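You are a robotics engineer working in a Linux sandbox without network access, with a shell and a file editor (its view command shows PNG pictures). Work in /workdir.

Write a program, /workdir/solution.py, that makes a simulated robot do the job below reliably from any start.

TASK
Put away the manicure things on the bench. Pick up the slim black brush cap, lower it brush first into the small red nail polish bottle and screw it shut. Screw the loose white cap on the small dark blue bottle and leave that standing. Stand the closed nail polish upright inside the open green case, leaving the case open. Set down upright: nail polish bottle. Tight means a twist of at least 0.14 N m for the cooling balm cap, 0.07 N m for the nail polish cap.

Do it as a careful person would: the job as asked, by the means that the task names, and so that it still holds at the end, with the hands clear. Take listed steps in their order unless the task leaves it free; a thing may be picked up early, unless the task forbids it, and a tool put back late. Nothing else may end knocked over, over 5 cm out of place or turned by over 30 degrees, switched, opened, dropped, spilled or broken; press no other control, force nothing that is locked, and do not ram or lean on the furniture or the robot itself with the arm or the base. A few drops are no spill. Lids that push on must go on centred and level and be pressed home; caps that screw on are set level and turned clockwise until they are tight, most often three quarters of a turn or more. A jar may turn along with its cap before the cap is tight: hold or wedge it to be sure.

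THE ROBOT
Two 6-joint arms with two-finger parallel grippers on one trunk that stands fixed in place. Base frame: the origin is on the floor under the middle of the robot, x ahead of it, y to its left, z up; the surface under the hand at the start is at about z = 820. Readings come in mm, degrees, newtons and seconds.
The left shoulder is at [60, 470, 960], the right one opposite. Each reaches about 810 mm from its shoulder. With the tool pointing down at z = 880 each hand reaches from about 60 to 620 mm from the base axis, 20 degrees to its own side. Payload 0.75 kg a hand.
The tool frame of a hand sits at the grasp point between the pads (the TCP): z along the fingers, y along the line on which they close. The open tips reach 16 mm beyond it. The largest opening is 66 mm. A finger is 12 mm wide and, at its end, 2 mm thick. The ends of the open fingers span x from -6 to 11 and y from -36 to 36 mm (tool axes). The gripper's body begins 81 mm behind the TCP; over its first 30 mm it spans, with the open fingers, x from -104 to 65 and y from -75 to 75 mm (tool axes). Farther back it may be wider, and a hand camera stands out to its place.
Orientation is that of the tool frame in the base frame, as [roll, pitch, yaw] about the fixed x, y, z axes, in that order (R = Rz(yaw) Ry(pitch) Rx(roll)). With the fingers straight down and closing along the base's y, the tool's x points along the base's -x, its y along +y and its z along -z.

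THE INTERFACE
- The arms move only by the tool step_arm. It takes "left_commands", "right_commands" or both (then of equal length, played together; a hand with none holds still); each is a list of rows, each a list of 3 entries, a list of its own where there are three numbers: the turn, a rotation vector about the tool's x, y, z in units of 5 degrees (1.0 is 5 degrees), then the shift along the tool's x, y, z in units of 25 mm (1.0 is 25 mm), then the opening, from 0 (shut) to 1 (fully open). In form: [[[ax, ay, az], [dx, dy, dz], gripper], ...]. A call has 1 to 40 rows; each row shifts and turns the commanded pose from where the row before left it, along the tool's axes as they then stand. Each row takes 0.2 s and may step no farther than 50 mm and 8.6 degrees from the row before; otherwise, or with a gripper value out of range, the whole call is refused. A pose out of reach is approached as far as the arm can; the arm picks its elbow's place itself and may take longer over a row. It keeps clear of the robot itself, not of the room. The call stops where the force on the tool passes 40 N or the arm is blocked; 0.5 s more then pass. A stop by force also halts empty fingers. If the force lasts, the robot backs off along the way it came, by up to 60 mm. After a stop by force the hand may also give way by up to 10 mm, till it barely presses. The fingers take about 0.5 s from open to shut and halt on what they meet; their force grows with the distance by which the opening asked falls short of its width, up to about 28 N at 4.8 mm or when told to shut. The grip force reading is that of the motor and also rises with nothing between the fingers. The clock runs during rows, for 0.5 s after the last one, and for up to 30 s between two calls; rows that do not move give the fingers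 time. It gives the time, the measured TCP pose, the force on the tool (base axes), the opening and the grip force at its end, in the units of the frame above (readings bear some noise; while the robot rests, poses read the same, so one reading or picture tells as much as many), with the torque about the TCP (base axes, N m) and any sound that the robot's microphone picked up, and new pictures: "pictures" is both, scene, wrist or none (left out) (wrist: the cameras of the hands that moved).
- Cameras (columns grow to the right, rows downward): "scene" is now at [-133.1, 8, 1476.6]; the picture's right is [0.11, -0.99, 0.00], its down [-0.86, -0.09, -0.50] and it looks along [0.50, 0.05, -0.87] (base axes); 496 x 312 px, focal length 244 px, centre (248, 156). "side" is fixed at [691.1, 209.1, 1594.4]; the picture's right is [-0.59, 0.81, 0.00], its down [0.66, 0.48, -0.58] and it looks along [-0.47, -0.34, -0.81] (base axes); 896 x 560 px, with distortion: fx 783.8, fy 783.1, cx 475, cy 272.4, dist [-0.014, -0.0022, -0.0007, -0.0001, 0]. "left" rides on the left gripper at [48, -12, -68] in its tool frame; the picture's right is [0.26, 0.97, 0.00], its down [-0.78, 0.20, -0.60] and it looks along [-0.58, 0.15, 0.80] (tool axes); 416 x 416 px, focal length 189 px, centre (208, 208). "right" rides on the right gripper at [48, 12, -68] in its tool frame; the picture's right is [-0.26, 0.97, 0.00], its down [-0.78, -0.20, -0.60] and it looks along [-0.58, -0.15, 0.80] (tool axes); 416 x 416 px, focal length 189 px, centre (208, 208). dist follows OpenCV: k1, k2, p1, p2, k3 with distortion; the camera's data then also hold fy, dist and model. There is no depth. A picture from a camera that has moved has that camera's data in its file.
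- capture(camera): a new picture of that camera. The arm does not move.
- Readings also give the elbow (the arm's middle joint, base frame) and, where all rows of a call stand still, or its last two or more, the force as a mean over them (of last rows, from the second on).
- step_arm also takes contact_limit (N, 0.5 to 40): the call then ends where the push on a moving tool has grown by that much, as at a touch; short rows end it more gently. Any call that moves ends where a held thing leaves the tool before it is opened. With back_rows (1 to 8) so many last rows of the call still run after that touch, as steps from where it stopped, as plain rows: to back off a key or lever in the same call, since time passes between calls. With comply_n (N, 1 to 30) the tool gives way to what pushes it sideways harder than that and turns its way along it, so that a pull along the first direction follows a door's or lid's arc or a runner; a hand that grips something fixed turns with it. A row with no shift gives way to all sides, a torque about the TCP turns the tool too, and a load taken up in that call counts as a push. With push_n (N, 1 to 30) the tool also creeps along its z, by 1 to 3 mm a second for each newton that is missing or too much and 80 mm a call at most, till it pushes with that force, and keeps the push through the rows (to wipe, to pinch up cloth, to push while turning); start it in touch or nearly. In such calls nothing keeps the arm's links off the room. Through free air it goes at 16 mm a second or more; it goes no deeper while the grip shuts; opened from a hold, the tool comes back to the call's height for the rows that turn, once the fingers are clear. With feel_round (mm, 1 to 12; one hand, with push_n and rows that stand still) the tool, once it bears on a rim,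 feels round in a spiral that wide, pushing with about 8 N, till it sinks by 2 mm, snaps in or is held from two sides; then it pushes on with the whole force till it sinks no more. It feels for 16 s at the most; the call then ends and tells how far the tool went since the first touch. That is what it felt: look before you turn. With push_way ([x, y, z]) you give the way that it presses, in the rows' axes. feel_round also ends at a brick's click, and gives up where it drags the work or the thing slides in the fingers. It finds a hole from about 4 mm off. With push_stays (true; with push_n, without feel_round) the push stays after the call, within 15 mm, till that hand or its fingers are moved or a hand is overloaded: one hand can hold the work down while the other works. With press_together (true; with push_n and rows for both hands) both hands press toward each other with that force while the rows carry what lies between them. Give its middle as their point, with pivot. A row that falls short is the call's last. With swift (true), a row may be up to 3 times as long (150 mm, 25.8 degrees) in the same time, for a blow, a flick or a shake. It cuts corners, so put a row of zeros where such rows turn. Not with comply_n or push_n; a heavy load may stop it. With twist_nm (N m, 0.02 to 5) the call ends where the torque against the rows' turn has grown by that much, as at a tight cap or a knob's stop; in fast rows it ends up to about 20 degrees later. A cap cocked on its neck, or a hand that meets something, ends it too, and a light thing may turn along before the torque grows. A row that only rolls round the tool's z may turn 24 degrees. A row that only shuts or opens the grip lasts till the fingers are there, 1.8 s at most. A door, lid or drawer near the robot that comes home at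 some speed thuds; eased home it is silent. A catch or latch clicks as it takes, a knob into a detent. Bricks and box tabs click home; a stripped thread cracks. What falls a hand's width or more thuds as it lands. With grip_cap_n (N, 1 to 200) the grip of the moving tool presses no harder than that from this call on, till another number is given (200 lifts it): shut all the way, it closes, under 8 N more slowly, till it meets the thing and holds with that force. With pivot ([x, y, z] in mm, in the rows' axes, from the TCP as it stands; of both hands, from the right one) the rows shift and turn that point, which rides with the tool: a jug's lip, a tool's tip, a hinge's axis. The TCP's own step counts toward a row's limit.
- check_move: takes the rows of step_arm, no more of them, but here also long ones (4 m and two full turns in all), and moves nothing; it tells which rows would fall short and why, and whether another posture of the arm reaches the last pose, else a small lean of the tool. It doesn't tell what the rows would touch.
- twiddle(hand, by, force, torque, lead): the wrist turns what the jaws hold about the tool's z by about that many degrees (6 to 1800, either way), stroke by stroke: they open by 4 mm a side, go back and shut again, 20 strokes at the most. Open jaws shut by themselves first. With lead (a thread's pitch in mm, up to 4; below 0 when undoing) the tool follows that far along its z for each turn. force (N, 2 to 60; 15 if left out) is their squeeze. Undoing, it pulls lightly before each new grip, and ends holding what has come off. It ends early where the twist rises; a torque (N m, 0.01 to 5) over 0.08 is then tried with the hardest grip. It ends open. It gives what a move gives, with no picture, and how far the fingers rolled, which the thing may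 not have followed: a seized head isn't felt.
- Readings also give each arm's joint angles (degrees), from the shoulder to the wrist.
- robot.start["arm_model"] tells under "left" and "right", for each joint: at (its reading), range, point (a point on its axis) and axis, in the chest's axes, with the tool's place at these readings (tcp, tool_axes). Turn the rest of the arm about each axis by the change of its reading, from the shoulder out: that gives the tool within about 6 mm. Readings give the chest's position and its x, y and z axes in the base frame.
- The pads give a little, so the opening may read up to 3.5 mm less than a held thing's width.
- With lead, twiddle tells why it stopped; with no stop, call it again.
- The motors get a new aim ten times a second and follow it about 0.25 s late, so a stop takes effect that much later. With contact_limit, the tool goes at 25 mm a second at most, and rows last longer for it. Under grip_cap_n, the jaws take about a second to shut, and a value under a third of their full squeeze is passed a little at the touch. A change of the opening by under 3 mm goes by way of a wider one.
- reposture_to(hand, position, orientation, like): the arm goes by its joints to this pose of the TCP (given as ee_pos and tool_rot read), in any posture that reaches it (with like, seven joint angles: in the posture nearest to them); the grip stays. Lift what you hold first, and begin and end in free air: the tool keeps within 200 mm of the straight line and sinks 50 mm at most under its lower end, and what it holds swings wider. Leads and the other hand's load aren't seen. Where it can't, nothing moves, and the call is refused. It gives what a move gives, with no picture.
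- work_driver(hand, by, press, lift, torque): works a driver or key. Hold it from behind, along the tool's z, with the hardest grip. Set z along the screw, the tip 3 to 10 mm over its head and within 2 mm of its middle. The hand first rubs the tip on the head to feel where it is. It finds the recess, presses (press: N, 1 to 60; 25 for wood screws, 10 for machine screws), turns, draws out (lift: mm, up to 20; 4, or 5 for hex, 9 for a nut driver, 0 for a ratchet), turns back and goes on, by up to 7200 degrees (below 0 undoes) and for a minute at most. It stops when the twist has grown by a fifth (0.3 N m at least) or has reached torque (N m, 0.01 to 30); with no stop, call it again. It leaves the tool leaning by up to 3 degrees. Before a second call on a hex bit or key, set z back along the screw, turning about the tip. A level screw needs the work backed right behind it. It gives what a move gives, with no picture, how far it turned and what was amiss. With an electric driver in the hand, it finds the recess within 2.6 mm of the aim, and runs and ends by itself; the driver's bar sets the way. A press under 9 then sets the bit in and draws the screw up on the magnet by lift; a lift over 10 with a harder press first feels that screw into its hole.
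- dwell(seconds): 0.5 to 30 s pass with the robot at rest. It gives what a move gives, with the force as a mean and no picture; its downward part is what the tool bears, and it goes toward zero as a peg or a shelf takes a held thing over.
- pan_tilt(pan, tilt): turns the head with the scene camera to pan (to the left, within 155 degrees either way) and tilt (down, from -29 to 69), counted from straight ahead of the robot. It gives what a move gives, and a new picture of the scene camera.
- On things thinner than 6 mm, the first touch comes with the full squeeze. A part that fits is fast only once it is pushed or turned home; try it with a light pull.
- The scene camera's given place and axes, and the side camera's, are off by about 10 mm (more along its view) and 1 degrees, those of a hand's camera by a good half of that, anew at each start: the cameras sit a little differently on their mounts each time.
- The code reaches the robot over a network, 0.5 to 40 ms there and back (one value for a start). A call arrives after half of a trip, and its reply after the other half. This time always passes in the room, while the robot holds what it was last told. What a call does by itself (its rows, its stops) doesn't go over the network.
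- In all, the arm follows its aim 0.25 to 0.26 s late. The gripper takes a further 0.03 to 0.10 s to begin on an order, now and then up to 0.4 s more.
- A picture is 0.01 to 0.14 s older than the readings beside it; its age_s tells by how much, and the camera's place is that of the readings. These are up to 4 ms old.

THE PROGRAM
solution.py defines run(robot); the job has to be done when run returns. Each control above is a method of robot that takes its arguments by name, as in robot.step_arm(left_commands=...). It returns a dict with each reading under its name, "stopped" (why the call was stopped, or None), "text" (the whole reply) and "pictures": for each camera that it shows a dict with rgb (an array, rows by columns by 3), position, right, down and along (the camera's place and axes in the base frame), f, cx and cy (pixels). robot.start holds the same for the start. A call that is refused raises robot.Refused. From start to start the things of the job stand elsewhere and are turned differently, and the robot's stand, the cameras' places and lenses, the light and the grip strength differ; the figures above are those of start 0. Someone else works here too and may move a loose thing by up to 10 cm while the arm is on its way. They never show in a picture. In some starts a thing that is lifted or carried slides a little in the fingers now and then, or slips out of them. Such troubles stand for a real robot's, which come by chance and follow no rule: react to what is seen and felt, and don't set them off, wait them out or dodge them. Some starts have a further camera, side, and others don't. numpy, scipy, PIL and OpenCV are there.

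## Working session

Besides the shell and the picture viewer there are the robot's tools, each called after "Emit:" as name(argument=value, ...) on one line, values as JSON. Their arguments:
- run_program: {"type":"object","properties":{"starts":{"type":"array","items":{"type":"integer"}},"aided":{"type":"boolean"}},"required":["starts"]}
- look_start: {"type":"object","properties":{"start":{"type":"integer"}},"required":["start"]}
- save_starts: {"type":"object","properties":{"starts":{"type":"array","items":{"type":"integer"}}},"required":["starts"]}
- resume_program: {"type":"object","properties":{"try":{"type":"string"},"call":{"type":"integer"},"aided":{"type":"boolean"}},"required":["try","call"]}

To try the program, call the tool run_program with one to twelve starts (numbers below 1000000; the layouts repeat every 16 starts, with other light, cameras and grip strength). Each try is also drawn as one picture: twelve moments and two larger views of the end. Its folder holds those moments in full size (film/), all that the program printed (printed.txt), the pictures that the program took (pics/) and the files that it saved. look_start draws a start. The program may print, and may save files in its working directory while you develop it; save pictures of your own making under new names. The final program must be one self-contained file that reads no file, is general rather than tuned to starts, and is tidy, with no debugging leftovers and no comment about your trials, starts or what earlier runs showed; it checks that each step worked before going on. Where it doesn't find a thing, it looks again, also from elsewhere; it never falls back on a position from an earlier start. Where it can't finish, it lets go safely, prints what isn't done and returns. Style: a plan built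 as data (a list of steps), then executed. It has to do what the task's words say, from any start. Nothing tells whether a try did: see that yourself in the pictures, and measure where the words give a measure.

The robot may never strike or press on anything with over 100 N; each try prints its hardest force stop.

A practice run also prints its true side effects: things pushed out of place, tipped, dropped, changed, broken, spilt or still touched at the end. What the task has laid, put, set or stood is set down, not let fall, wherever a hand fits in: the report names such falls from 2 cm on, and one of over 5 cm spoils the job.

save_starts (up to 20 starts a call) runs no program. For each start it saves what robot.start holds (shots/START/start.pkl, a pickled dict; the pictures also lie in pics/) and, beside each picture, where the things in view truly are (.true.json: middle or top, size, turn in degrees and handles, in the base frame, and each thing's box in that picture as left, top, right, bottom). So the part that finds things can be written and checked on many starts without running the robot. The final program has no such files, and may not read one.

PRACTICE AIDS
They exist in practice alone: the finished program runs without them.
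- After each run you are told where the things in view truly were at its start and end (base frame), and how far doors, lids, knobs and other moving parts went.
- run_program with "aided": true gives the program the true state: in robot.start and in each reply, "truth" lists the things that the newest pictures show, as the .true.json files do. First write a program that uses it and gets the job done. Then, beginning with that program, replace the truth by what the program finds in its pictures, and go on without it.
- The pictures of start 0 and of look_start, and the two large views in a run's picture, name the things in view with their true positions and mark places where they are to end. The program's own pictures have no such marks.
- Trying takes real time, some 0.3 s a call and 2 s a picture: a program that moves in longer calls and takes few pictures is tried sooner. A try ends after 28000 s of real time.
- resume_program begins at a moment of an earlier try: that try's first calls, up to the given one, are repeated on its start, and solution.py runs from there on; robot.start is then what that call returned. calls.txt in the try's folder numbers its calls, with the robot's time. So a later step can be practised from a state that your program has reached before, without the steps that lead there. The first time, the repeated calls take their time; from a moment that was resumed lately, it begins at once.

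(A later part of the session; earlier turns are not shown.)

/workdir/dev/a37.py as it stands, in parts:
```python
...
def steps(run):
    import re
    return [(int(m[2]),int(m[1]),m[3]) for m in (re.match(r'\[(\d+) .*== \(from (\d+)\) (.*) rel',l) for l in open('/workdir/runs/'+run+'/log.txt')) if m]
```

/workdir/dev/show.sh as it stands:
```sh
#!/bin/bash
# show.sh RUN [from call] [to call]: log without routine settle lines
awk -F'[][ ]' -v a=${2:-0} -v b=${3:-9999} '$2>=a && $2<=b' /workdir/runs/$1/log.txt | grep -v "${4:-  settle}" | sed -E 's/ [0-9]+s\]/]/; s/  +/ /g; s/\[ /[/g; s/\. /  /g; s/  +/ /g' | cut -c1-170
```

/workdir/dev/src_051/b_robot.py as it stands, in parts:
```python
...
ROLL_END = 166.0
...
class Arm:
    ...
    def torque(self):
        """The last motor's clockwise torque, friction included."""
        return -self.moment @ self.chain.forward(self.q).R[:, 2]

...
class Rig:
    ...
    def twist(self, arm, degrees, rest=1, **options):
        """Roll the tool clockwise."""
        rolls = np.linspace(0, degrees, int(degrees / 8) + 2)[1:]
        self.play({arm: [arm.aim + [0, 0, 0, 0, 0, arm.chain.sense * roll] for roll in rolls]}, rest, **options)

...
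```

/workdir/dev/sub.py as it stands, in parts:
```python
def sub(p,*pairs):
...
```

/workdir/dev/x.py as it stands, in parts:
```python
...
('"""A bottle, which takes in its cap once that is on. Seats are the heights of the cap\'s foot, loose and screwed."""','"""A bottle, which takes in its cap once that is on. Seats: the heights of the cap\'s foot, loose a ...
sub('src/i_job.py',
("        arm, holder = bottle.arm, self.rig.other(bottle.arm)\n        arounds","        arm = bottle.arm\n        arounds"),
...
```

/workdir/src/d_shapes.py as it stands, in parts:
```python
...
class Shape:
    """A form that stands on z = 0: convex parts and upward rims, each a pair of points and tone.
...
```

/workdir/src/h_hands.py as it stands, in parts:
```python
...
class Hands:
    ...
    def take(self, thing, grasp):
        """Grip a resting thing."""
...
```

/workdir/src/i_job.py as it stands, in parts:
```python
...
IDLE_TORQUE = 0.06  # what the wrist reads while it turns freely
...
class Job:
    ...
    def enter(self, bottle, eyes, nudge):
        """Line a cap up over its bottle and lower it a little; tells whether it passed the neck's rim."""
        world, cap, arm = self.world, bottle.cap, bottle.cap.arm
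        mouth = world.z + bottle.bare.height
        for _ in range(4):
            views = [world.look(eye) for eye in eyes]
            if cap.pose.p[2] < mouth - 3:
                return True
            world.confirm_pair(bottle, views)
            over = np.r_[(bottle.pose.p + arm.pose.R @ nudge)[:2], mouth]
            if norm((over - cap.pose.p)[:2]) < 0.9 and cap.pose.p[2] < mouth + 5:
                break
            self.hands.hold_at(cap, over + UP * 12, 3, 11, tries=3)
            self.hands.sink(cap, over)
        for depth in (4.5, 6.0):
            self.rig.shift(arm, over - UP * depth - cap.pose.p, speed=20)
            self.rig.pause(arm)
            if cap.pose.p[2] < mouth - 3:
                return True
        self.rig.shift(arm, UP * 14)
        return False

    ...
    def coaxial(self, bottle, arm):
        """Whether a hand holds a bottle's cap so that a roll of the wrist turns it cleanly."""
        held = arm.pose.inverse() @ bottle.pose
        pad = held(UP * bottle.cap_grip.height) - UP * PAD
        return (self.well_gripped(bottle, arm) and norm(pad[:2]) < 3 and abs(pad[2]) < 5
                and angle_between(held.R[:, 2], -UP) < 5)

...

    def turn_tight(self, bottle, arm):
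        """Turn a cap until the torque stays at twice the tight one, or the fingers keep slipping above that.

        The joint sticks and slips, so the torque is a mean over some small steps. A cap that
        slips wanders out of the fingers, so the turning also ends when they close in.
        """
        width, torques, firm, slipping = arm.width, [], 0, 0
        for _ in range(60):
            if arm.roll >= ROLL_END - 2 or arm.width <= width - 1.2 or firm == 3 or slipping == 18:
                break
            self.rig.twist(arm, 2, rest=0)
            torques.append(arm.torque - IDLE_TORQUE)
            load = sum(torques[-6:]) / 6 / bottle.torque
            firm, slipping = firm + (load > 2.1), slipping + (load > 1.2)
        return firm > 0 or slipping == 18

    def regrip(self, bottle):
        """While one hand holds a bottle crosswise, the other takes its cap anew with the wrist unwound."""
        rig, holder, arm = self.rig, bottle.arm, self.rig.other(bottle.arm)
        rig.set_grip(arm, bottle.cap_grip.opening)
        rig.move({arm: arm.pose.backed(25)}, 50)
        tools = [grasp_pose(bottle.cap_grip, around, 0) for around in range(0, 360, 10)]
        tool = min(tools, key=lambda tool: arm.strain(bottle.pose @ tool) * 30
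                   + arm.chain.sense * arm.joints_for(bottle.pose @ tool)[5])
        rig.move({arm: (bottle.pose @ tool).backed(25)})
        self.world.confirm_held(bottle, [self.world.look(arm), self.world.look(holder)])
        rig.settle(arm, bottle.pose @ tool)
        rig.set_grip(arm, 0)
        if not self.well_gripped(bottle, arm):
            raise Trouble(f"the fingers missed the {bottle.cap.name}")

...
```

```bash
cd /workdir/dev; python3 - <<'E'
from sub import sub
sub('src/i_job.py',('''        try:
            for _ in range(4):
                if not (self.coaxial(bottle, arm) and arm.roll < 70):
                    self.regrip(bottle)
                if self.turn_tight(bottle, arm):
''','''        loads = []
        try:
            for _ in range(4):
                if not (self.coaxial(bottle, arm) and arm.roll < 70):
                    self.regrip(bottle)
                if self.turn_tight(bottle, arm, loads):
'''),
(('''    def turn_tight(self, bottle, arm):''','''    def regrip('''),'''    def turn_tight(self, bottle, arm, loads):
        """Turn a cap on in small steps and note each step's load, as a multiple of the tight torque.

        It is tight after a good way under load that ends firm, or a longer one on which the fingers slip.
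        The joint sticks and slips, so a load is a mean over some steps. A cap that slips
        wanders out of the fingers, so the turning also ends when they close in.
        """
        width, torques = arm.width, []
        while len(torques) < 60 and arm.roll < ROLL_END - 2 and arm.width > width - 1.2:
            self.rig.twist(arm, 2, rest=0)
            torques.append(arm.torque - IDLE_TORQUE)
            loads.append(sum(torques[-6:]) / 6 / bottle.torque)
            loaded, firm = (sum(load > least for load in loads) for least in (1.2, 2.1))
            if loaded >= 12 and firm >= 3 or loaded >= 18:
                return True
        return False

'''))
E
./mk.sh 20
```

```text
(no output)
```

Emit:
run_program(starts=[51,54,45,149,164,210], aided=true)

```text
start 51: the program ran to its end; ended at 414 s after 294 calls; force stops 0; side effects: none; picture: runs/055_start51/film.png
truly, at the start (base frame, mm): nail polish bottle middle [456.0, 37.0, 837.0], turned 172.0 degrees; cooling balm bottle middle [394.0, -43.0, 854.0], turned 140.0 degrees; travel soap case top [362.0, 250.0, 823.0], turned -97.0 degrees; nail polish cap middle [400.0, -200.0, 850.0], turned -90.0 degrees; travel soap case lid middle [414.0, 244.0, 887.0], turned to 120.0 degrees (shut 0.0, open 140.0); cooling balm cap middle [340.0, 0.0, 829.0], turned -90.0 degrees; travel soap case middle [362.0, 250.0, 838.0], turned -97.0 degrees; hand soap pump middle [554.0, 250.0, 975.0], slid to -0.0 (shut 0.0, open 12.0); lipstick cap middle [540.0, -270.0, 871.0], turned -90.0 degrees; makeup sponge middle [555.0, -200.0, 834.0]; lipstick middle [540.0, -270.0, 853.0], turned -90.0 degrees; mouthwash cap middle [555.0, 370.0, 982.0], turned -90.0 degrees; hand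 soap bottle middle [565.0, 250.0, 886.0], turned -90.0 degrees; wax pot middle [590.0, -72.0, 864.0], turned -110.0 degrees; mouthwash bottle middle [555.0, 370.0, 904.0], turned -90.0 degrees; toothbrush key middle [653.0, 285.0, 920.0], slid to -0.0 (shut 0.0, open 3.0)
truly, at the end (base frame, mm): nail polish bottle middle [362.0, 248.0, 841.0], turned -90.0 degrees; cooling balm bottle middle [396.0, -39.0, 854.0], turned 168.0 degrees; travel soap case top [362.0, 250.0, 823.0], turned -97.0 degrees; nail polish cap middle [362.0, 248.0, 862.0], turned -18.0 degrees; travel soap case lid middle [414.0, 244.0, 887.0], turned to 120.1 degrees (shut 0.0, open 140.0); travel soap case middle [362.0, 250.0, 838.0], turned -97.0 degrees; mouthwash cap middle [555.0, 370.0, 982.0], turned -90.0 degrees; mouthwash bottle middle [555.0, 370.0, 904.0], turned -90.0 degrees; hand soap pump middle [554.0, 250.0, 975.0], slid to -0.0 (shut 0.0, open 12.0); towel tongs middle [522.0, -455.0, 828.0], turned -90.0 degrees; lipstick cap middle [540.0, -270.0, 871.0], turned -90.0 degrees; lipstick middle [540.0, -270.0, 853.0], turned -90.0 degrees; sprung arm of the tongs middle [549.0, -470.0, 828.0], turned to 12.0 degrees (shut 0.0, open 12.0); hand soap bottle middle [565.0, 250.0, 886.0], turned -90.0 degrees; toothbrush middle [525.0, 534.0, 827.0], turned -86.0 degrees; makeup sponge middle [555.0, -200.0, 834.0]
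truly, parts that move: travel soap case lid turns from 0 (shut) to 140 (open) degrees: 120 at the start, 120 to 120.1 on the way, 120.1 at the end; hand soap pump slides from 0 (shut) to 12 (open) mm: -0 at the start, -0 to -0 on the way, -0 at the end; toothbrush key slides from 0 (shut) to 3 (open) mm: -0 at the start, -0 to -0 on the way, -0 at the end; sprung arm of the tongs turns from 0 (shut) to 12 (open) degrees: 12 at the start, 12 to 12 on the way, 12 at the end; middle bench drawer slides from 0 (shut) to 400 (open) mm: 0 at the start, 0 to 0 on the way, 0 at the end; right bench drawer slides from 0 (shut) to 400 (open) mm: 0 at the start, 0 to 0 on the way, 0 at the end; wax warmer dial turns from 0 (shut) to 180 (open) degrees: 0 at the start, 0 to 0 on the way, 0 at the end
Could not make room for the nail polish: the nail polish is not as it was.
The job is done.

start 54: the program ran to its end; ended at 432 s after 328 calls; force stops 0; side effects: none; picture: runs/055_start54/film.png
truly, at the start (base frame, mm): nail polish bottle middle [339.0, -17.0, 837.0], turned 13.0 degrees; cooling balm bottle middle [538.0, 101.0, 854.0], turned 39.0 degrees; travel soap case top [376.0, 307.0, 823.0], turned -49.0 degrees; nail polish cap middle [400.0, -150.0, 850.0], turned -90.0 degrees; cooling balm cap middle [340.0, 50.0, 829.0], turned -90.0 degrees; lipstick cap middle [540.0, -220.0, 871.0], turned -90.0 degrees; makeup sponge middle [555.0, -150.0, 834.0]; travel soap case lid middle [415.0, 341.0, 887.0], turned to 120.0 degrees (shut 0.0, open 140.0); lipstick middle [540.0, -220.0, 853.0], turned -90.0 degrees; hand soap pump middle [554.0, 300.0, 975.0], slid to -0.0 (shut 0.0, open 12.0); travel soap case middle [376.0,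 307.0, 838.0], turned -49.0 degrees; wax pot middle [590.0, -22.0, 864.0], turned -110.0 degrees; mouthwash cap middle [555.0, 420.0, 982.0], turned -90.0 degrees; hand soap bottle middle [565.0, 300.0, 886.0], turned -90.0 degrees; face cream lid middle [680.0, -170.0, 866.0], turned -90.0 degrees; face cream jar middle [680.0, -170.0, 844.0], turned -90.0 degrees
truly, at the end (base frame, mm): nail polish bottle middle [375.0, 305.0, 841.0], turned 102.0 degrees; cooling balm bottle middle [540.0, 101.0, 854.0], turned -127.0 degrees; travel soap case top [376.0, 307.0, 823.0], turned -49.0 degrees; nail polish cap middle [375.0, 305.0, 862.0], turned -17.0 degrees; travel soap case lid middle [415.0, 341.0, 887.0], turned to 120.1 degrees (shut 0.0, open 140.0); travel soap case middle [376.0, 307.0, 838.0], turned -49.0 degrees; mouthwash cap middle [555.0, 420.0, 982.0], turned -90.0 degrees; hand soap pump middle [554.0, 300.0, 975.0], slid to -0.0 (shut 0.0, open 12.0); towel tongs middle [522.0, -405.0, 828.0], turned -90.0 degrees; mouthwash bottle middle [555.0, 420.0, 904.0], turned -90.0 degrees; hand soap bottle middle [565.0, 300.0, 886.0], turned -90.0 degrees; sprung arm of the tongs middle [549.0, -420.0, 828.0], turned to 12.0 degrees (shut 0.0, open 12.0); lipstick cap middle [540.0, -220.0, 871.0], turned -90.0 degrees; lipstick middle [540.0, -220.0, 853.0], turned -90.0 degrees; toothbrush middle [525.0, 584.0, 827.0], turned -86.0 degrees; right bench drawer middle [460.0, -348.0, 669.0], slid to 0.0 (shut 0.0, open 400.0)
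truly, parts that move: travel soap case lid turns from 0 (shut) to 140 (open) degrees: 120 at the start, 120 to 120.1 on the way, 120.1 at the end; hand soap pump slides from 0 (shut) to 12 (open) mm: -0 at the start, -0 to -0 on the way, -0 at the end; sprung arm of the tongs turns from 0 (shut) to 12 (open) degrees: 12 at the start, 12 to 12 on the way, 12 at the end; right bench drawer slides from 0 (shut) to 400 (open) mm: 0 at the start, 0 to 0 on the way, 0 at the end; toothbrush key slides from 0 (shut) to 3 (open) mm: -0 at the start, -0 to -0 on the way, -0 at the end; middle bench drawer slides from 0 (shut) to 400 (open) mm: 0 at the start, 0 to 0 on the way, 0 at the end; nail lamp key slides from 0 (shut) to 3 (open) mm: -0 at the start, -0 to -0 on the way, -0 at the end; wax warmer dial turns from 0 (shut) to 180 (open) degrees: 0 at the start, 0 to 0 on the way, 0 at the end
The job is done.

start 45: the program ran to its end; ended at 429 s after 305 calls; force stops 0; side effects: none; picture: runs/055_start45/film.png
truly, at the start (base frame, mm): nail polish bottle middle [401.0, -118.0, 837.0], turned -95.0 degrees; cooling balm bottle middle [453.0, -19.0, 854.0], turned 22.0 degrees; travel soap case top [462.0, 285.0, 823.0], turned -84.0 degrees; cooling balm cap middle [340.0, 0.0, 829.0], turned -90.0 degrees; hand soap pump middle [554.0, 250.0, 975.0], slid to -0.0 (shut 0.0, open 12.0); travel soap case lid middle [514.0, 290.0, 887.0], turned to 120.0 degrees (shut 0.0, open 140.0); travel soap case middle [462.0, 285.0, 838.0], turned -84.0 degrees; nail polish cap middle [400.0, -200.0, 850.0], turned -90.0 degrees; hand soap bottle middle [565.0, 250.0, 886.0], turned -90.0 degrees; mouthwash cap middle [555.0, 370.0, 982.0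], turned -90.0 degrees; gel nail tip middle [640.0, 117.0, 849.0], turned -90.0 degrees; gel nail tip middle [640.0, 136.0, 849.0], turned -90.0 degrees; gel nail tip middle [640.0, 155.0, 849.0], turned -90.0 degrees; gel nail tip middle [640.0, 174.0, 849.0], turned -90.0 degrees; gel nail tip middle [640.0, 193.0, 849.0], turned -90.0 degrees; mouthwash bottle middle [555.0, 370.0, 904.0], turned -90.0 degrees
truly, at the end (base frame, mm): nail polish bottle middle [465.0, 286.0, 841.0], turned 33.0 degrees; cooling balm bottle middle [454.0, -18.0, 854.0], turned 56.0 degrees; travel soap case top [462.0, 285.0, 823.0], turned -84.0 degrees; nail polish cap middle [465.0, 286.0, 862.0], turned 21.0 degrees; mouthwash cap middle [555.0, 370.0, 982.0], turned -90.0 degrees; travel soap case middle [462.0, 285.0, 838.0], turned -84.0 degrees; travel soap case lid middle [514.0, 290.0, 887.0], turned to 120.1 degrees (shut 0.0, open 140.0); hand soap pump middle [554.0, 250.0, 975.0], slid to -0.0 (shut 0.0, open 12.0); mouthwash bottle middle [555.0, 370.0, 904.0], turned -90.0 degrees; towel tongs middle [522.0, -455.0, 828.0], turned -90.0 degrees; lipstick cap middle [540.0, -270.0, 871.0], turned -90.0 degrees; hand soap bottle middle [565.0, 250.0, 886.0], turned -90.0 degrees; lipstick middle [540.0, -270.0, 853.0], turned -90.0 degrees; sprung arm of the tongs middle [548.0, -470.0, 828.0], turned to 12.0 degrees (shut 0.0, open 12.0); toothbrush middle [525.0, 534.0, 827.0], turned -86.0 degrees; toothbrush key middle [653.0, 350.0, 920.0], slid to -0.0 (shut 0.0, open 3.0)
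truly, parts that move: hand soap pump slides from 0 (shut) to 12 (open) mm: -0 at the start, -0 to -0 on the way, -0 at the end; travel soap case lid turns from 0 (shut) to 140 (open) degrees: 120 at the start, 120 to 120.1 on the way, 120.1 at the end; sprung arm of the tongs turns from 0 (shut) to 12 (open) degrees: 12 at the start, 12 to 12 on the way, 12 at the end; toothbrush key slides from 0 (shut) to 3 (open) mm: -0 at the start, -0 to -0 on the way, -0 at the end; wax warmer dial turns from 0 (shut) to 180 (open) degrees: 0 at the start, 0 to 0 on the way, 0 at the end; middle bench drawer slides from 0 (shut) to 400 (open) mm: 0 at the start, 0 to 0 on the way, 0 at the end
The job is done.

start 149: the program ran to its end; ended at 411 s after 325 calls; force stops 0; side effects: none; picture: runs/055_start149/film.png
truly, at the start (base frame, mm): nail polish bottle middle [347.0, -192.0, 837.0], turned -17.0 degrees; cooling balm bottle middle [415.0, -32.0, 854.0], turned -173.0 degrees; travel soap case top [433.0, 166.0, 823.0], turned -99.0 degrees; nail polish cap middle [400.0, -200.0, 850.0], turned -90.0 degrees; cooling balm cap middle [340.0, 0.0, 829.0], turned -90.0 degrees; travel soap case lid middle [484.0, 158.0, 887.0], turned to 120.0 degrees (shut 0.0, open 140.0); travel soap case middle [433.0, 166.0, 838.0], turned -99.0 degrees; lipstick cap middle [540.0, -270.0, 871.0], turned -90.0 degrees; makeup sponge middle [555.0, -200.0, 834.0]; lipstick middle [540.0, -270.0, 853.0], turned -90.0 degrees; hand soap pump middle [554.0, 250.0, 975.0], slid to -0.0 (shut 0.0, open 12.0); wax pot middle [590.0, -72.0, 864.0], turned -110.0 degrees; hand soap bottle middle [565.0, 250.0, 886.0], turned -90.0 degrees; mouthwash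 cap middle [555.0, 370.0, 982.0], turned -90.0 degrees; face cream lid middle [680.0, -220.0, 866.0], turned -90.0 degrees; face cream jar middle [680.0, -220.0, 844.0], turned -90.0 degrees
truly, at the end (base frame, mm): nail polish bottle middle [433.0, 164.0, 841.0], turned 159.0 degrees; cooling balm bottle middle [406.0, -42.0, 854.0], turned 41.0 degrees; travel soap case top [433.0, 166.0, 823.0], turned -99.0 degrees; mouthwash cap middle [555.0, 370.0, 982.0], turned -90.0 degrees; mouthwash bottle middle [555.0, 370.0, 904.0], turned -90.0 degrees; hand soap pump middle [554.0, 250.0, 975.0], slid to -0.0 (shut 0.0, open 12.0); nail polish cap middle [433.0, 164.0, 862.0], turned 72.0 degrees; towel tongs middle [522.0, -455.0, 828.0], turned -90.0 degrees; travel soap case middle [433.0, 166.0, 838.0], turned -99.0 degrees; lipstick cap middle [540.0, -270.0, 871.0], turned -90.0 degrees; travel soap case lid middle [484.0, 157.0, 887.0], turned to 120.1 degrees (shut 0.0, open 140.0); hand soap bottle middle [565.0, 250.0, 886.0], turned -90.0 degrees; lipstick middle [540.0, -270.0, 853.0], turned -90.0 degrees; toothbrush middle [525.0, 534.0, 827.0], turned -86.0 degrees; sprung arm of the tongs middle [549.0, -470.0, 828.0], turned to 12.0 degrees (shut 0.0, open 12.0); makeup sponge middle [555.0, -200.0, 834.0]
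truly, parts that move: travel soap case lid turns from 0 (shut) to 140 (open) degrees: 120 at the start, 120 to 120.1 on the way, 120.1 at the end; hand soap pump slides from 0 (shut) to 12 (open) mm: -0 at the start, -0 to -0 on the way, -0 at the end; sprung arm of the tongs turns from 0 (shut) to 12 (open) degrees: 12 at the start, 12 to 12 on the way, 12 at the end; toothbrush key slides from 0 (shut) to 3 (open) mm: -0 at the start, -0 to -0 on the way, -0 at the end; middle bench drawer slides from 0 (shut) to 400 (open) mm: 0 at the start, 0 to 0 on the way, 0 at the end; right bench drawer slides from 0 (shut) to 400 (open) mm: 0 at the start, 0 to 0 on the way, 0 at the end; straightener arm turns from -9 (shut) to 0 (open) degrees: -9 at the start, -9 to -9 on the way, -9 at the end; wax warmer dial turns from 0 (shut) to 180 (open) degrees: 0 at the start, 0 to 0 on the way, 0 at the end
The job is done.

start 164: the program ran to its end; ended at 390 s after 289 calls; force stops 0; side effects: none; picture: runs/055_start164/film.png
truly, at the start (base frame, mm): nail polish bottle middle [462.0, -155.0, 837.0], turned 57.0 degrees; cooling balm bottle middle [391.0, -80.0, 854.0], turned 12.0 degrees; travel soap case top [395.0, 282.0, 823.0], turned -165.0 degrees; travel soap case lid middle [408.0, 232.0, 887.0], turned to 120.0 degrees (shut 0.0, open 140.0); nail polish cap middle [450.0, -200.0, 850.0], turned -90.0 degrees; cooling balm cap middle [390.0, 0.0, 829.0], turned -90.0 degrees; travel soap case middle [395.0, 282.0, 838.0], turned -165.0 degrees; hand soap pump middle [604.0, 250.0, 975.0], slid to -0.0 (shut 0.0, open 12.0); lipstick cap middle [590.0, -270.0, 871.0], turned -90.0 degrees; hand soap bottle middle [615.0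, 250.0, 886.0], turned -90.0 degrees; lipstick middle [590.0, -270.0, 853.0], turned -90.0 degrees; makeup sponge middle [605.0, -200.0, 834.0]; mouthwash cap middle [605.0, 370.0, 982.0], turned -90.0 degrees; mouthwash bottle middle [605.0, 370.0, 904.0], turned -90.0 degrees; wax pot middle [640.0, -72.0, 864.0], turned -110.0 degrees; gel nail tip middle [690.0, 155.0, 849.0], turned -90.0 degrees
truly, at the end (base frame, mm): nail polish bottle middle [395.0, 284.0, 841.0], turned 13.0 degrees; cooling balm bottle middle [388.0, -80.0, 854.0], turned 131.0 degrees; travel soap case top [395.0, 282.0, 823.0], turned -165.0 degrees; nail polish cap middle [395.0, 284.0, 862.0], turned 62.0 degrees; travel soap case lid middle [409.0, 232.0, 887.0], turned to 120.1 degrees (shut 0.0, open 140.0); travel soap case middle [395.0, 282.0, 838.0], turned -165.0 degrees; mouthwash cap middle [605.0, 370.0, 982.0], turned -90.0 degrees; mouthwash bottle middle [605.0, 370.0, 904.0], turned -90.0 degrees; hand soap pump middle [604.0, 250.0, 975.0], slid to -0.0 (shut 0.0, open 12.0); cooling balm cap middle [388.0, -80.0, 882.0], turned 179.0 degrees; towel tongs middle [572.0, -455.0, 828.0], turned -90.0 degrees; lipstick cap middle [590.0, -270.0, 871.0], turned -90.0 degrees; lipstick middle [590.0, -270.0, 853.0], turned -90.0 degrees; toothbrush middle [575.0, 534.0, 827.0], turned -86.0 degrees; sprung arm of the tongs middle [599.0, -470.0, 828.0], turned to 12.0 degrees (shut 0.0, open 12.0); hand soap bottle middle [615.0, 250.0, 886.0], turned -90.0 degrees
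truly, parts that move: travel soap case lid turns from 0 (shut) to 140 (open) degrees: 120 at the start, 120 to 120.1 on the way, 120.1 at the end; hand soap pump slides from 0 (shut) to 12 (open) mm: -0 at the start, -0 to -0 on the way, -0 at the end; sprung arm of the tongs turns from 0 (shut) to 12 (open) degrees: 12 at the start, 12 to 12 on the way, 12 at the end; middle bench drawer slides from 0 (shut) to 400 (open) mm: 0 at the start, 0 to 0 on the way, 0 at the end; toothbrush key slides from 0 (shut) to 3 (open) mm: -0 at the start, -0 to -0 on the way, -0 at the end; wax warmer dial turns from 0 (shut) to 180 (open) degrees: 0 at the start, 0 to 0 on the way, 0 at the end; right bench drawer slides from 0 (shut) to 400 (open) mm: 0 at the start, 0 to 0 on the way, 0 at the end
The job is done.

start 210: the program ran to its end; ended at 418 s after 307 calls; force stops 0; side effects: none; picture: runs/055_start210/film.png
truly, at the start (base frame, mm): nail polish bottle middle [434.0, -89.0, 837.0], turned 98.0 degrees; cooling balm bottle middle [484.0, -51.0, 854.0], turned -102.0 degrees; travel soap case top [477.0, 217.0, 823.0], turned -65.0 degrees; nail polish cap middle [450.0, -200.0, 850.0], turned -90.0 degrees; cooling balm cap middle [390.0, 0.0, 829.0], turned -90.0 degrees; lipstick cap middle [590.0, -270.0, 871.0], turned -90.0 degrees; travel soap case middle [477.0, 217.0, 838.0], turned -65.0 degrees; travel soap case lid middle [524.0, 239.0, 887.0], turned to 120.0 degrees (shut 0.0, open 140.0); makeup sponge middle [605.0, -200.0, 834.0]; lipstick middle [590.0, -270.0, 853.0], turned -90.0 degrees; hand soap pump middle [604.0, 250.0, 975.0], slid to -0.0 (shut 0.0, open 12.0); wax pot middle [640.0, -72.0, 864.0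], turned -110.0 degrees; hand soap bottle middle [615.0, 250.0, 886.0], turned -90.0 degrees; mouthwash cap middle [605.0, 370.0, 982.0], turned -90.0 degrees; face cream lid middle [730.0, -220.0, 866.0], turned -90.0 degrees; towel tongs middle [572.0, -455.0, 828.0], turned -90.0 degrees
truly, at the end (base frame, mm): nail polish bottle middle [474.0, 216.0, 841.0], turned 124.0 degrees; cooling balm bottle middle [483.0, -52.0, 854.0], turned 142.0 degrees; travel soap case top [477.0, 217.0, 823.0], turned -66.0 degrees; nail polish cap middle [474.0, 216.0, 862.0], turned -66.0 degrees; travel soap case lid middle [525.0, 238.0, 887.0], turned to 120.1 degrees (shut 0.0, open 140.0); travel soap case middle [477.0, 217.0, 838.0], turned -66.0 degrees; mouthwash cap middle [605.0, 370.0, 982.0], turned -90.0 degrees; mouthwash bottle middle [605.0, 370.0, 904.0], turned -90.0 degrees; hand soap pump middle [604.0, 250.0, 975.0], slid to -0.0 (shut 0.0, open 12.0); towel tongs middle [572.0, -455.0, 828.0], turned -90.0 degrees; lipstick cap middle [590.0, -270.0, 871.0], turned -90.0 degrees; lipstick middle [590.0, -270.0, 853.0], turned -90.0 degrees; sprung arm of the tongs middle [599.0, -470.0, 828.0], turned to 12.0 degrees (shut 0.0, open 12.0); toothbrush middle [575.0, 534.0, 827.0], turned -86.0 degrees; hand soap bottle middle [615.0, 250.0, 886.0], turned -90.0 degrees; cooling balm cap middle [483.0, -52.0, 882.0], turned 50.0 degrees
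truly, parts that move: travel soap case lid turns from 0 (shut) to 140 (open) degrees: 120 at the start, 120 to 120.1 on the way, 120.1 at the end; hand soap pump slides from 0 (shut) to 12 (open) mm: -0 at the start, -0 to -0 on the way, -0 at the end; sprung arm of the tongs turns from 0 (shut) to 12 (open) degrees: 12 at the start, 12 to 12 on the way, 12 at the end; right bench drawer slides from 0 (shut) to 400 (open) mm: 0 at the start, 0 to 0 on the way, 0 at the end; middle bench drawer slides from 0 (shut) to 400 (open) mm: 0 at the start, 0 to 0 on the way, 0 at the end; toothbrush key slides from 0 (shut) to 3 (open) mm: -0 at the start, -0 to -0 on the way, -0 at the end; wax warmer dial turns from 0 (shut) to 180 (open) degrees: 0 at the start, 0 to 0 on the way, 0 at the end
The job is done.
```

```bash
cd /workdir; dev/sum.sh '055*'; python3 dev/a73.py '055*'; grep -h "  tight" runs/055*/log.txt | sed -E 's/.*tight ([A-Za-z]+).* w([0-9.]+) /\1 w\2 /' | cut -c1-160; grep -h -E "MOVED|SOUND" runs/055*/log.txt | cut -c1-150
```

```text
055_start149 turn 164+15 turn 248+21 | F n60 T11 T n14 T16 T n21 T46 | enter TT lower TTTTTT regrip 0 minfit 0.42
055_start164 turn 167+13 turn 245+25 | T n17 T27 T n24 T36 | enter TT lower TTTTTT regrip 1 minfit 0.30
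055_start210 turn 167+13 turn 248+21 | T n17 T31 T n19 T45 | enter TT lower TTTTTTT regrip 2 minfit 0.37 [78][78 122s] MOVED unchecked swing 27 right
055_start45 turn 168+12 turn 248+21 | T n18 T21 T n23 T52 | enter TT lower TTTTTTT regrip 0 minfit 0.33
055_start51 turn 163+17 turn 247+23 | T n22 T20 T n21 T44 | enter TT lower TTTTTT regrip 1 minfit 0.00 [27][27 41s] MOVED (resting) nail polish sin [27] the nail polish is not as it was
055_start54 turn 167+13 turn 246+24 | T n17 T22 T n23 T44 | enter TT lower TTTTTTT regrip 2 minfit 0.35
12 [180, 180, 180, 180, 180]

12 [269, 270, 270]
13 [270]
14 [269]

False w14.2 17 15 7 7 6 7 9 9 6 12 10 7 13 10 12 12 12 11 13 17 27 11 11 10 5 8 9 31 9 27 10 5 25 6 24 14 30 8 27 11 15 10 7 11 14 28 11 13 10 11 7 15 18 17 10 
True w14.0 11 15 22 14 11 6 10 21 8 8 26 10 13 32 [88.0, 2.0]
True w22.3 8 4 9 13 17 15 29 17 20 46 23 48 46 43 51 51 54 52 36 36 46 [35.0, 137.0]
True w14.4 5 26 7 11 33 7 11 10 33 34 29 33 31 8 21 35 36 [-6.0, 30.0]
True w22.0 26 5 5 12 20 11 14 23 21 21 33 33 30 32 23 19 29 37 34 43 39 35 35 33 [-157.0, -110.0]
True w13.5 6 8 7 31 10 30 19 30 26 26 31 32 41 26 31 27 28 [-176.0, -3.0]
True w21.9 26 26 23 28 24 39 16 17 25 23 31 27 31 33 40 41 44 43 70 [103.0, 4.0]
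True w14.1 8 15 19 7 17 12 34 19 43 19 16 38 14 34 16 27 18 16 [0.0, -8.0]
True w21.6 7 3 10 9 12 18 19 25 32 13 26 49 40 37 35 39 37 29 51 54 48 61 66 [-133.0, 50.0]
True w14.1 4 4 5 7 5 10 26 18 31 16 26 32 32 18 7 7 7 26 12 22 22 28 [-83.0, -8.0]
True w22.0 3 17 8 12 21 13 15 23 27 40 31 29 36 35 33 38 35 48 48 51 42 [-15.0, 110.0]
True w14.1 7 3 26 11 28 29 32 30 30 9 27 32 18 27 13 10 29 [166.0, 31.0]
True w22.3 4 5 5 10 14 34 14 28 20 20 25 24 23 25 47 32 35 37 52 35 36 63 41 [17.0, 110.0]
[78 122s] MOVED unchecked swing 27 right regrip [ 361.8 -100.7  941.8] [ 363.5 -104.6  938.8]
[27 41s] MOVED (resting) nail polish since 24 [456.0, 37.0, 837.0] [389.0, 20.0, 837.0]
```

```bash
cd /workdir; grep -n "== " runs/055_start149/log.txt | cut -c1-110 | head -6; dev/show.sh 055_start149 60 165 XXXX | cut -c1-160 | tail -32; grep "  tight" runs/055_start149/log.txt | head -2
```

```text
7:[24 25s] == (from 0) look over the bench rel 73 277
35:[57 71s] == (from 24) lower the brush cap into the nail polish rel 268 277
40:[64 84s] == (from 57) screw the brush cap on rel 72 277
53:[150 170s] == (from 64) tighten the brush cap rel 85 277
61:[162 189s] == (from 150) set the nail polish down rel 87 277
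76:[184 213s] == (from 162) make room for the blue bottle rel 87 278
[60] twist 330 r [349.9 -188.7 56.8] q6 165 F[2 -0 13.] w14.1 T 0.12
[62] settle r [349.6 -188.2 76.2] q6 165 F[11 11 -2.] w14.1 off [-0.3 0.4 -0.6]
[64] thread True [0.34, 0.99]
[64] == (from 57) screw the brush cap on rel 72 277
[64] meeting [361.6 -28.1 922.4] 0.0s
[65] travel l [287.2 382.1 196.3] q6 -2 F[5 -3 -4.] w66.2 off [-2.8 2.1 -3.7] 0.1s
[67] travel r [360.7 -26.4 103.8] q6 -142 F[-7 -8 2.] w14.1 off [-0.9 1.7 2.6] 0.1s
[68] travel l [361.1 48.7 124.8] q6 108 F[4 -2 3.] w43.9 off [2.5 1.9 -2.3] 0.1s
[70] fit 0.90 nail polish [357.5 16.2 64.1] tilt47.2 inhand[-0.4 0 -3.9] a4.1 w14.1 | err[-0.7 -0.9 -0.9] tilt47 yaw89.0 
[71] settle l [357.1 49.2 119 ] q6 105 F[11 -12 -2.] w43.9 off [-0.9 -0.8 -5 ]
[72] settle l [357.9 16.4 89.4] q6 104 F[-10 12 1.] w43.9 off [-0.6 1 2.7]
[73] settle l [358.7 9.4 80 ] q6 104 F[-10 12 2.] w43.9 off [0.2 0.1 -0.1]
[74] grip l [359.7 8.9 80 ] q6 103 F[-11 14 2.] w24.3
[134] tight False r [362.3 -25.5 101.4] q6 -22 F[0 -2 1.] w14.2 17 15 7 7 6 7 9 9 6 12 10 7 13 10 12 12 12 11 13 17 27 11 11 10 5 8 9 31 9 27 10 5 25 6 24 14 30
[148] tight True r [363.3 -26.2 100.7] q6 5 F[-1 -2 1.] w14.0 11 15 22 14 11 6 10 21 8 8 26 10 13 32 [88.0, 2.0]
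[149] grip l [359.8 7.7 76.5] q6 104 F[-2 3 0.] w42.3
[150] == (from 64) tighten the brush cap rel 85 277
[151] travel l [285.4 380.9 201.2] q6 -1 F[11 -5 3.] w42.3 off [-4.6 0.9 1.2] 0.1s
[152] travel r [314.8 -67.7 88.7] q6 -2 F[2 3 5.] w14.0 off [0.1 0.1 3 ] 0.1s
[153] fit 1.00 nail polish [316.5 -69.6 35.6] tilt2.9 inhand[1.3 -0 -7.2] a3.2 w14.0 | err[0.3 -1.4 3.4] tilt3 yaw148.0 
[154] settle r [312.6 -69 66.2] q6 -1 F[2 3 5.] w14.0 off [-0.4 -0.9 1.4]
[159] lower True foot 3.4 r [314.7 -65.7 56.3] q6 -2 F[8 13 8.] w14.0
[160] grip r [313.5 -68 54.2] q6 -2 F[4 6 4.] w33.0
[162] fit 0.99 nail polish [315.7 -66.8 0 ] tilt0.0 | err[0.4 -1.9 0.8] tilt0 yaw147.0 
[162] == (from 150) set the nail polish down rel 87 277
[162] plan blue bottle right lean12 q6 -8 h21 18.0 1.2s
[163] travel r [407.4 -36.4 92.6] q6 -9 F[3 3 6.] w49.1 off [1.1 2 6.1] 0.0s
[164] fit 0.87 blue bottle [413.3 -26.6 0 ] tilt0.0 | err[-0.1 0.4 -0.1] tilt0 yaw-173.0 
[164] settle r [407.2 -36.5 92.7] q6 -8 F[3 3 6.] w49.1 off [0.8 2.1 6.2]
[165] settle r [410.9 -30.5 35.5] q6 -8 F[-2 -3 4.] w49.1 off [-0.7 -1 -1.2]
[134 156s]   tight False r [362.3 -25.5 101.4] q6 -22 F[ 0. -2.  1.] w14.2 17 15 7 7 6 7 9 9 6 12 10 7 13 10 12 12 12 11 13 17 27 11 11 10 5 8 9 31 9 27 10 5 25 6 24 14 30 8 27 11 15 10 7 11 14 28 11 13 10 11 7 15 18 17 10 10 11 9 20 8 [88.0, 1.0]
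[148 167s]   tight True r [363.3 -26.2 100.7] q6 5 F[-1. -2.  1.] w14.0 11 15 22 14 11 6 10 21 8 8 26 10 13 32 [88.0, 2.0]
```

```bash
cd /workdir; ls; wc -l src/*.py
```

```text
__pycache__
dev
pics
runs
shots
solution.py
src
start0
v
  158 src/a_geom.py
  232 src/b_robot.py
  270 src/c_calib.py
  189 src/d_shapes.py
   92 src/e_search.py
   63 src/f_space.py
  282 src/g_world.py
  316 src/h_hands.py
  374 src/i_job.py
   55 src/j_plan.py
 2031 total
```

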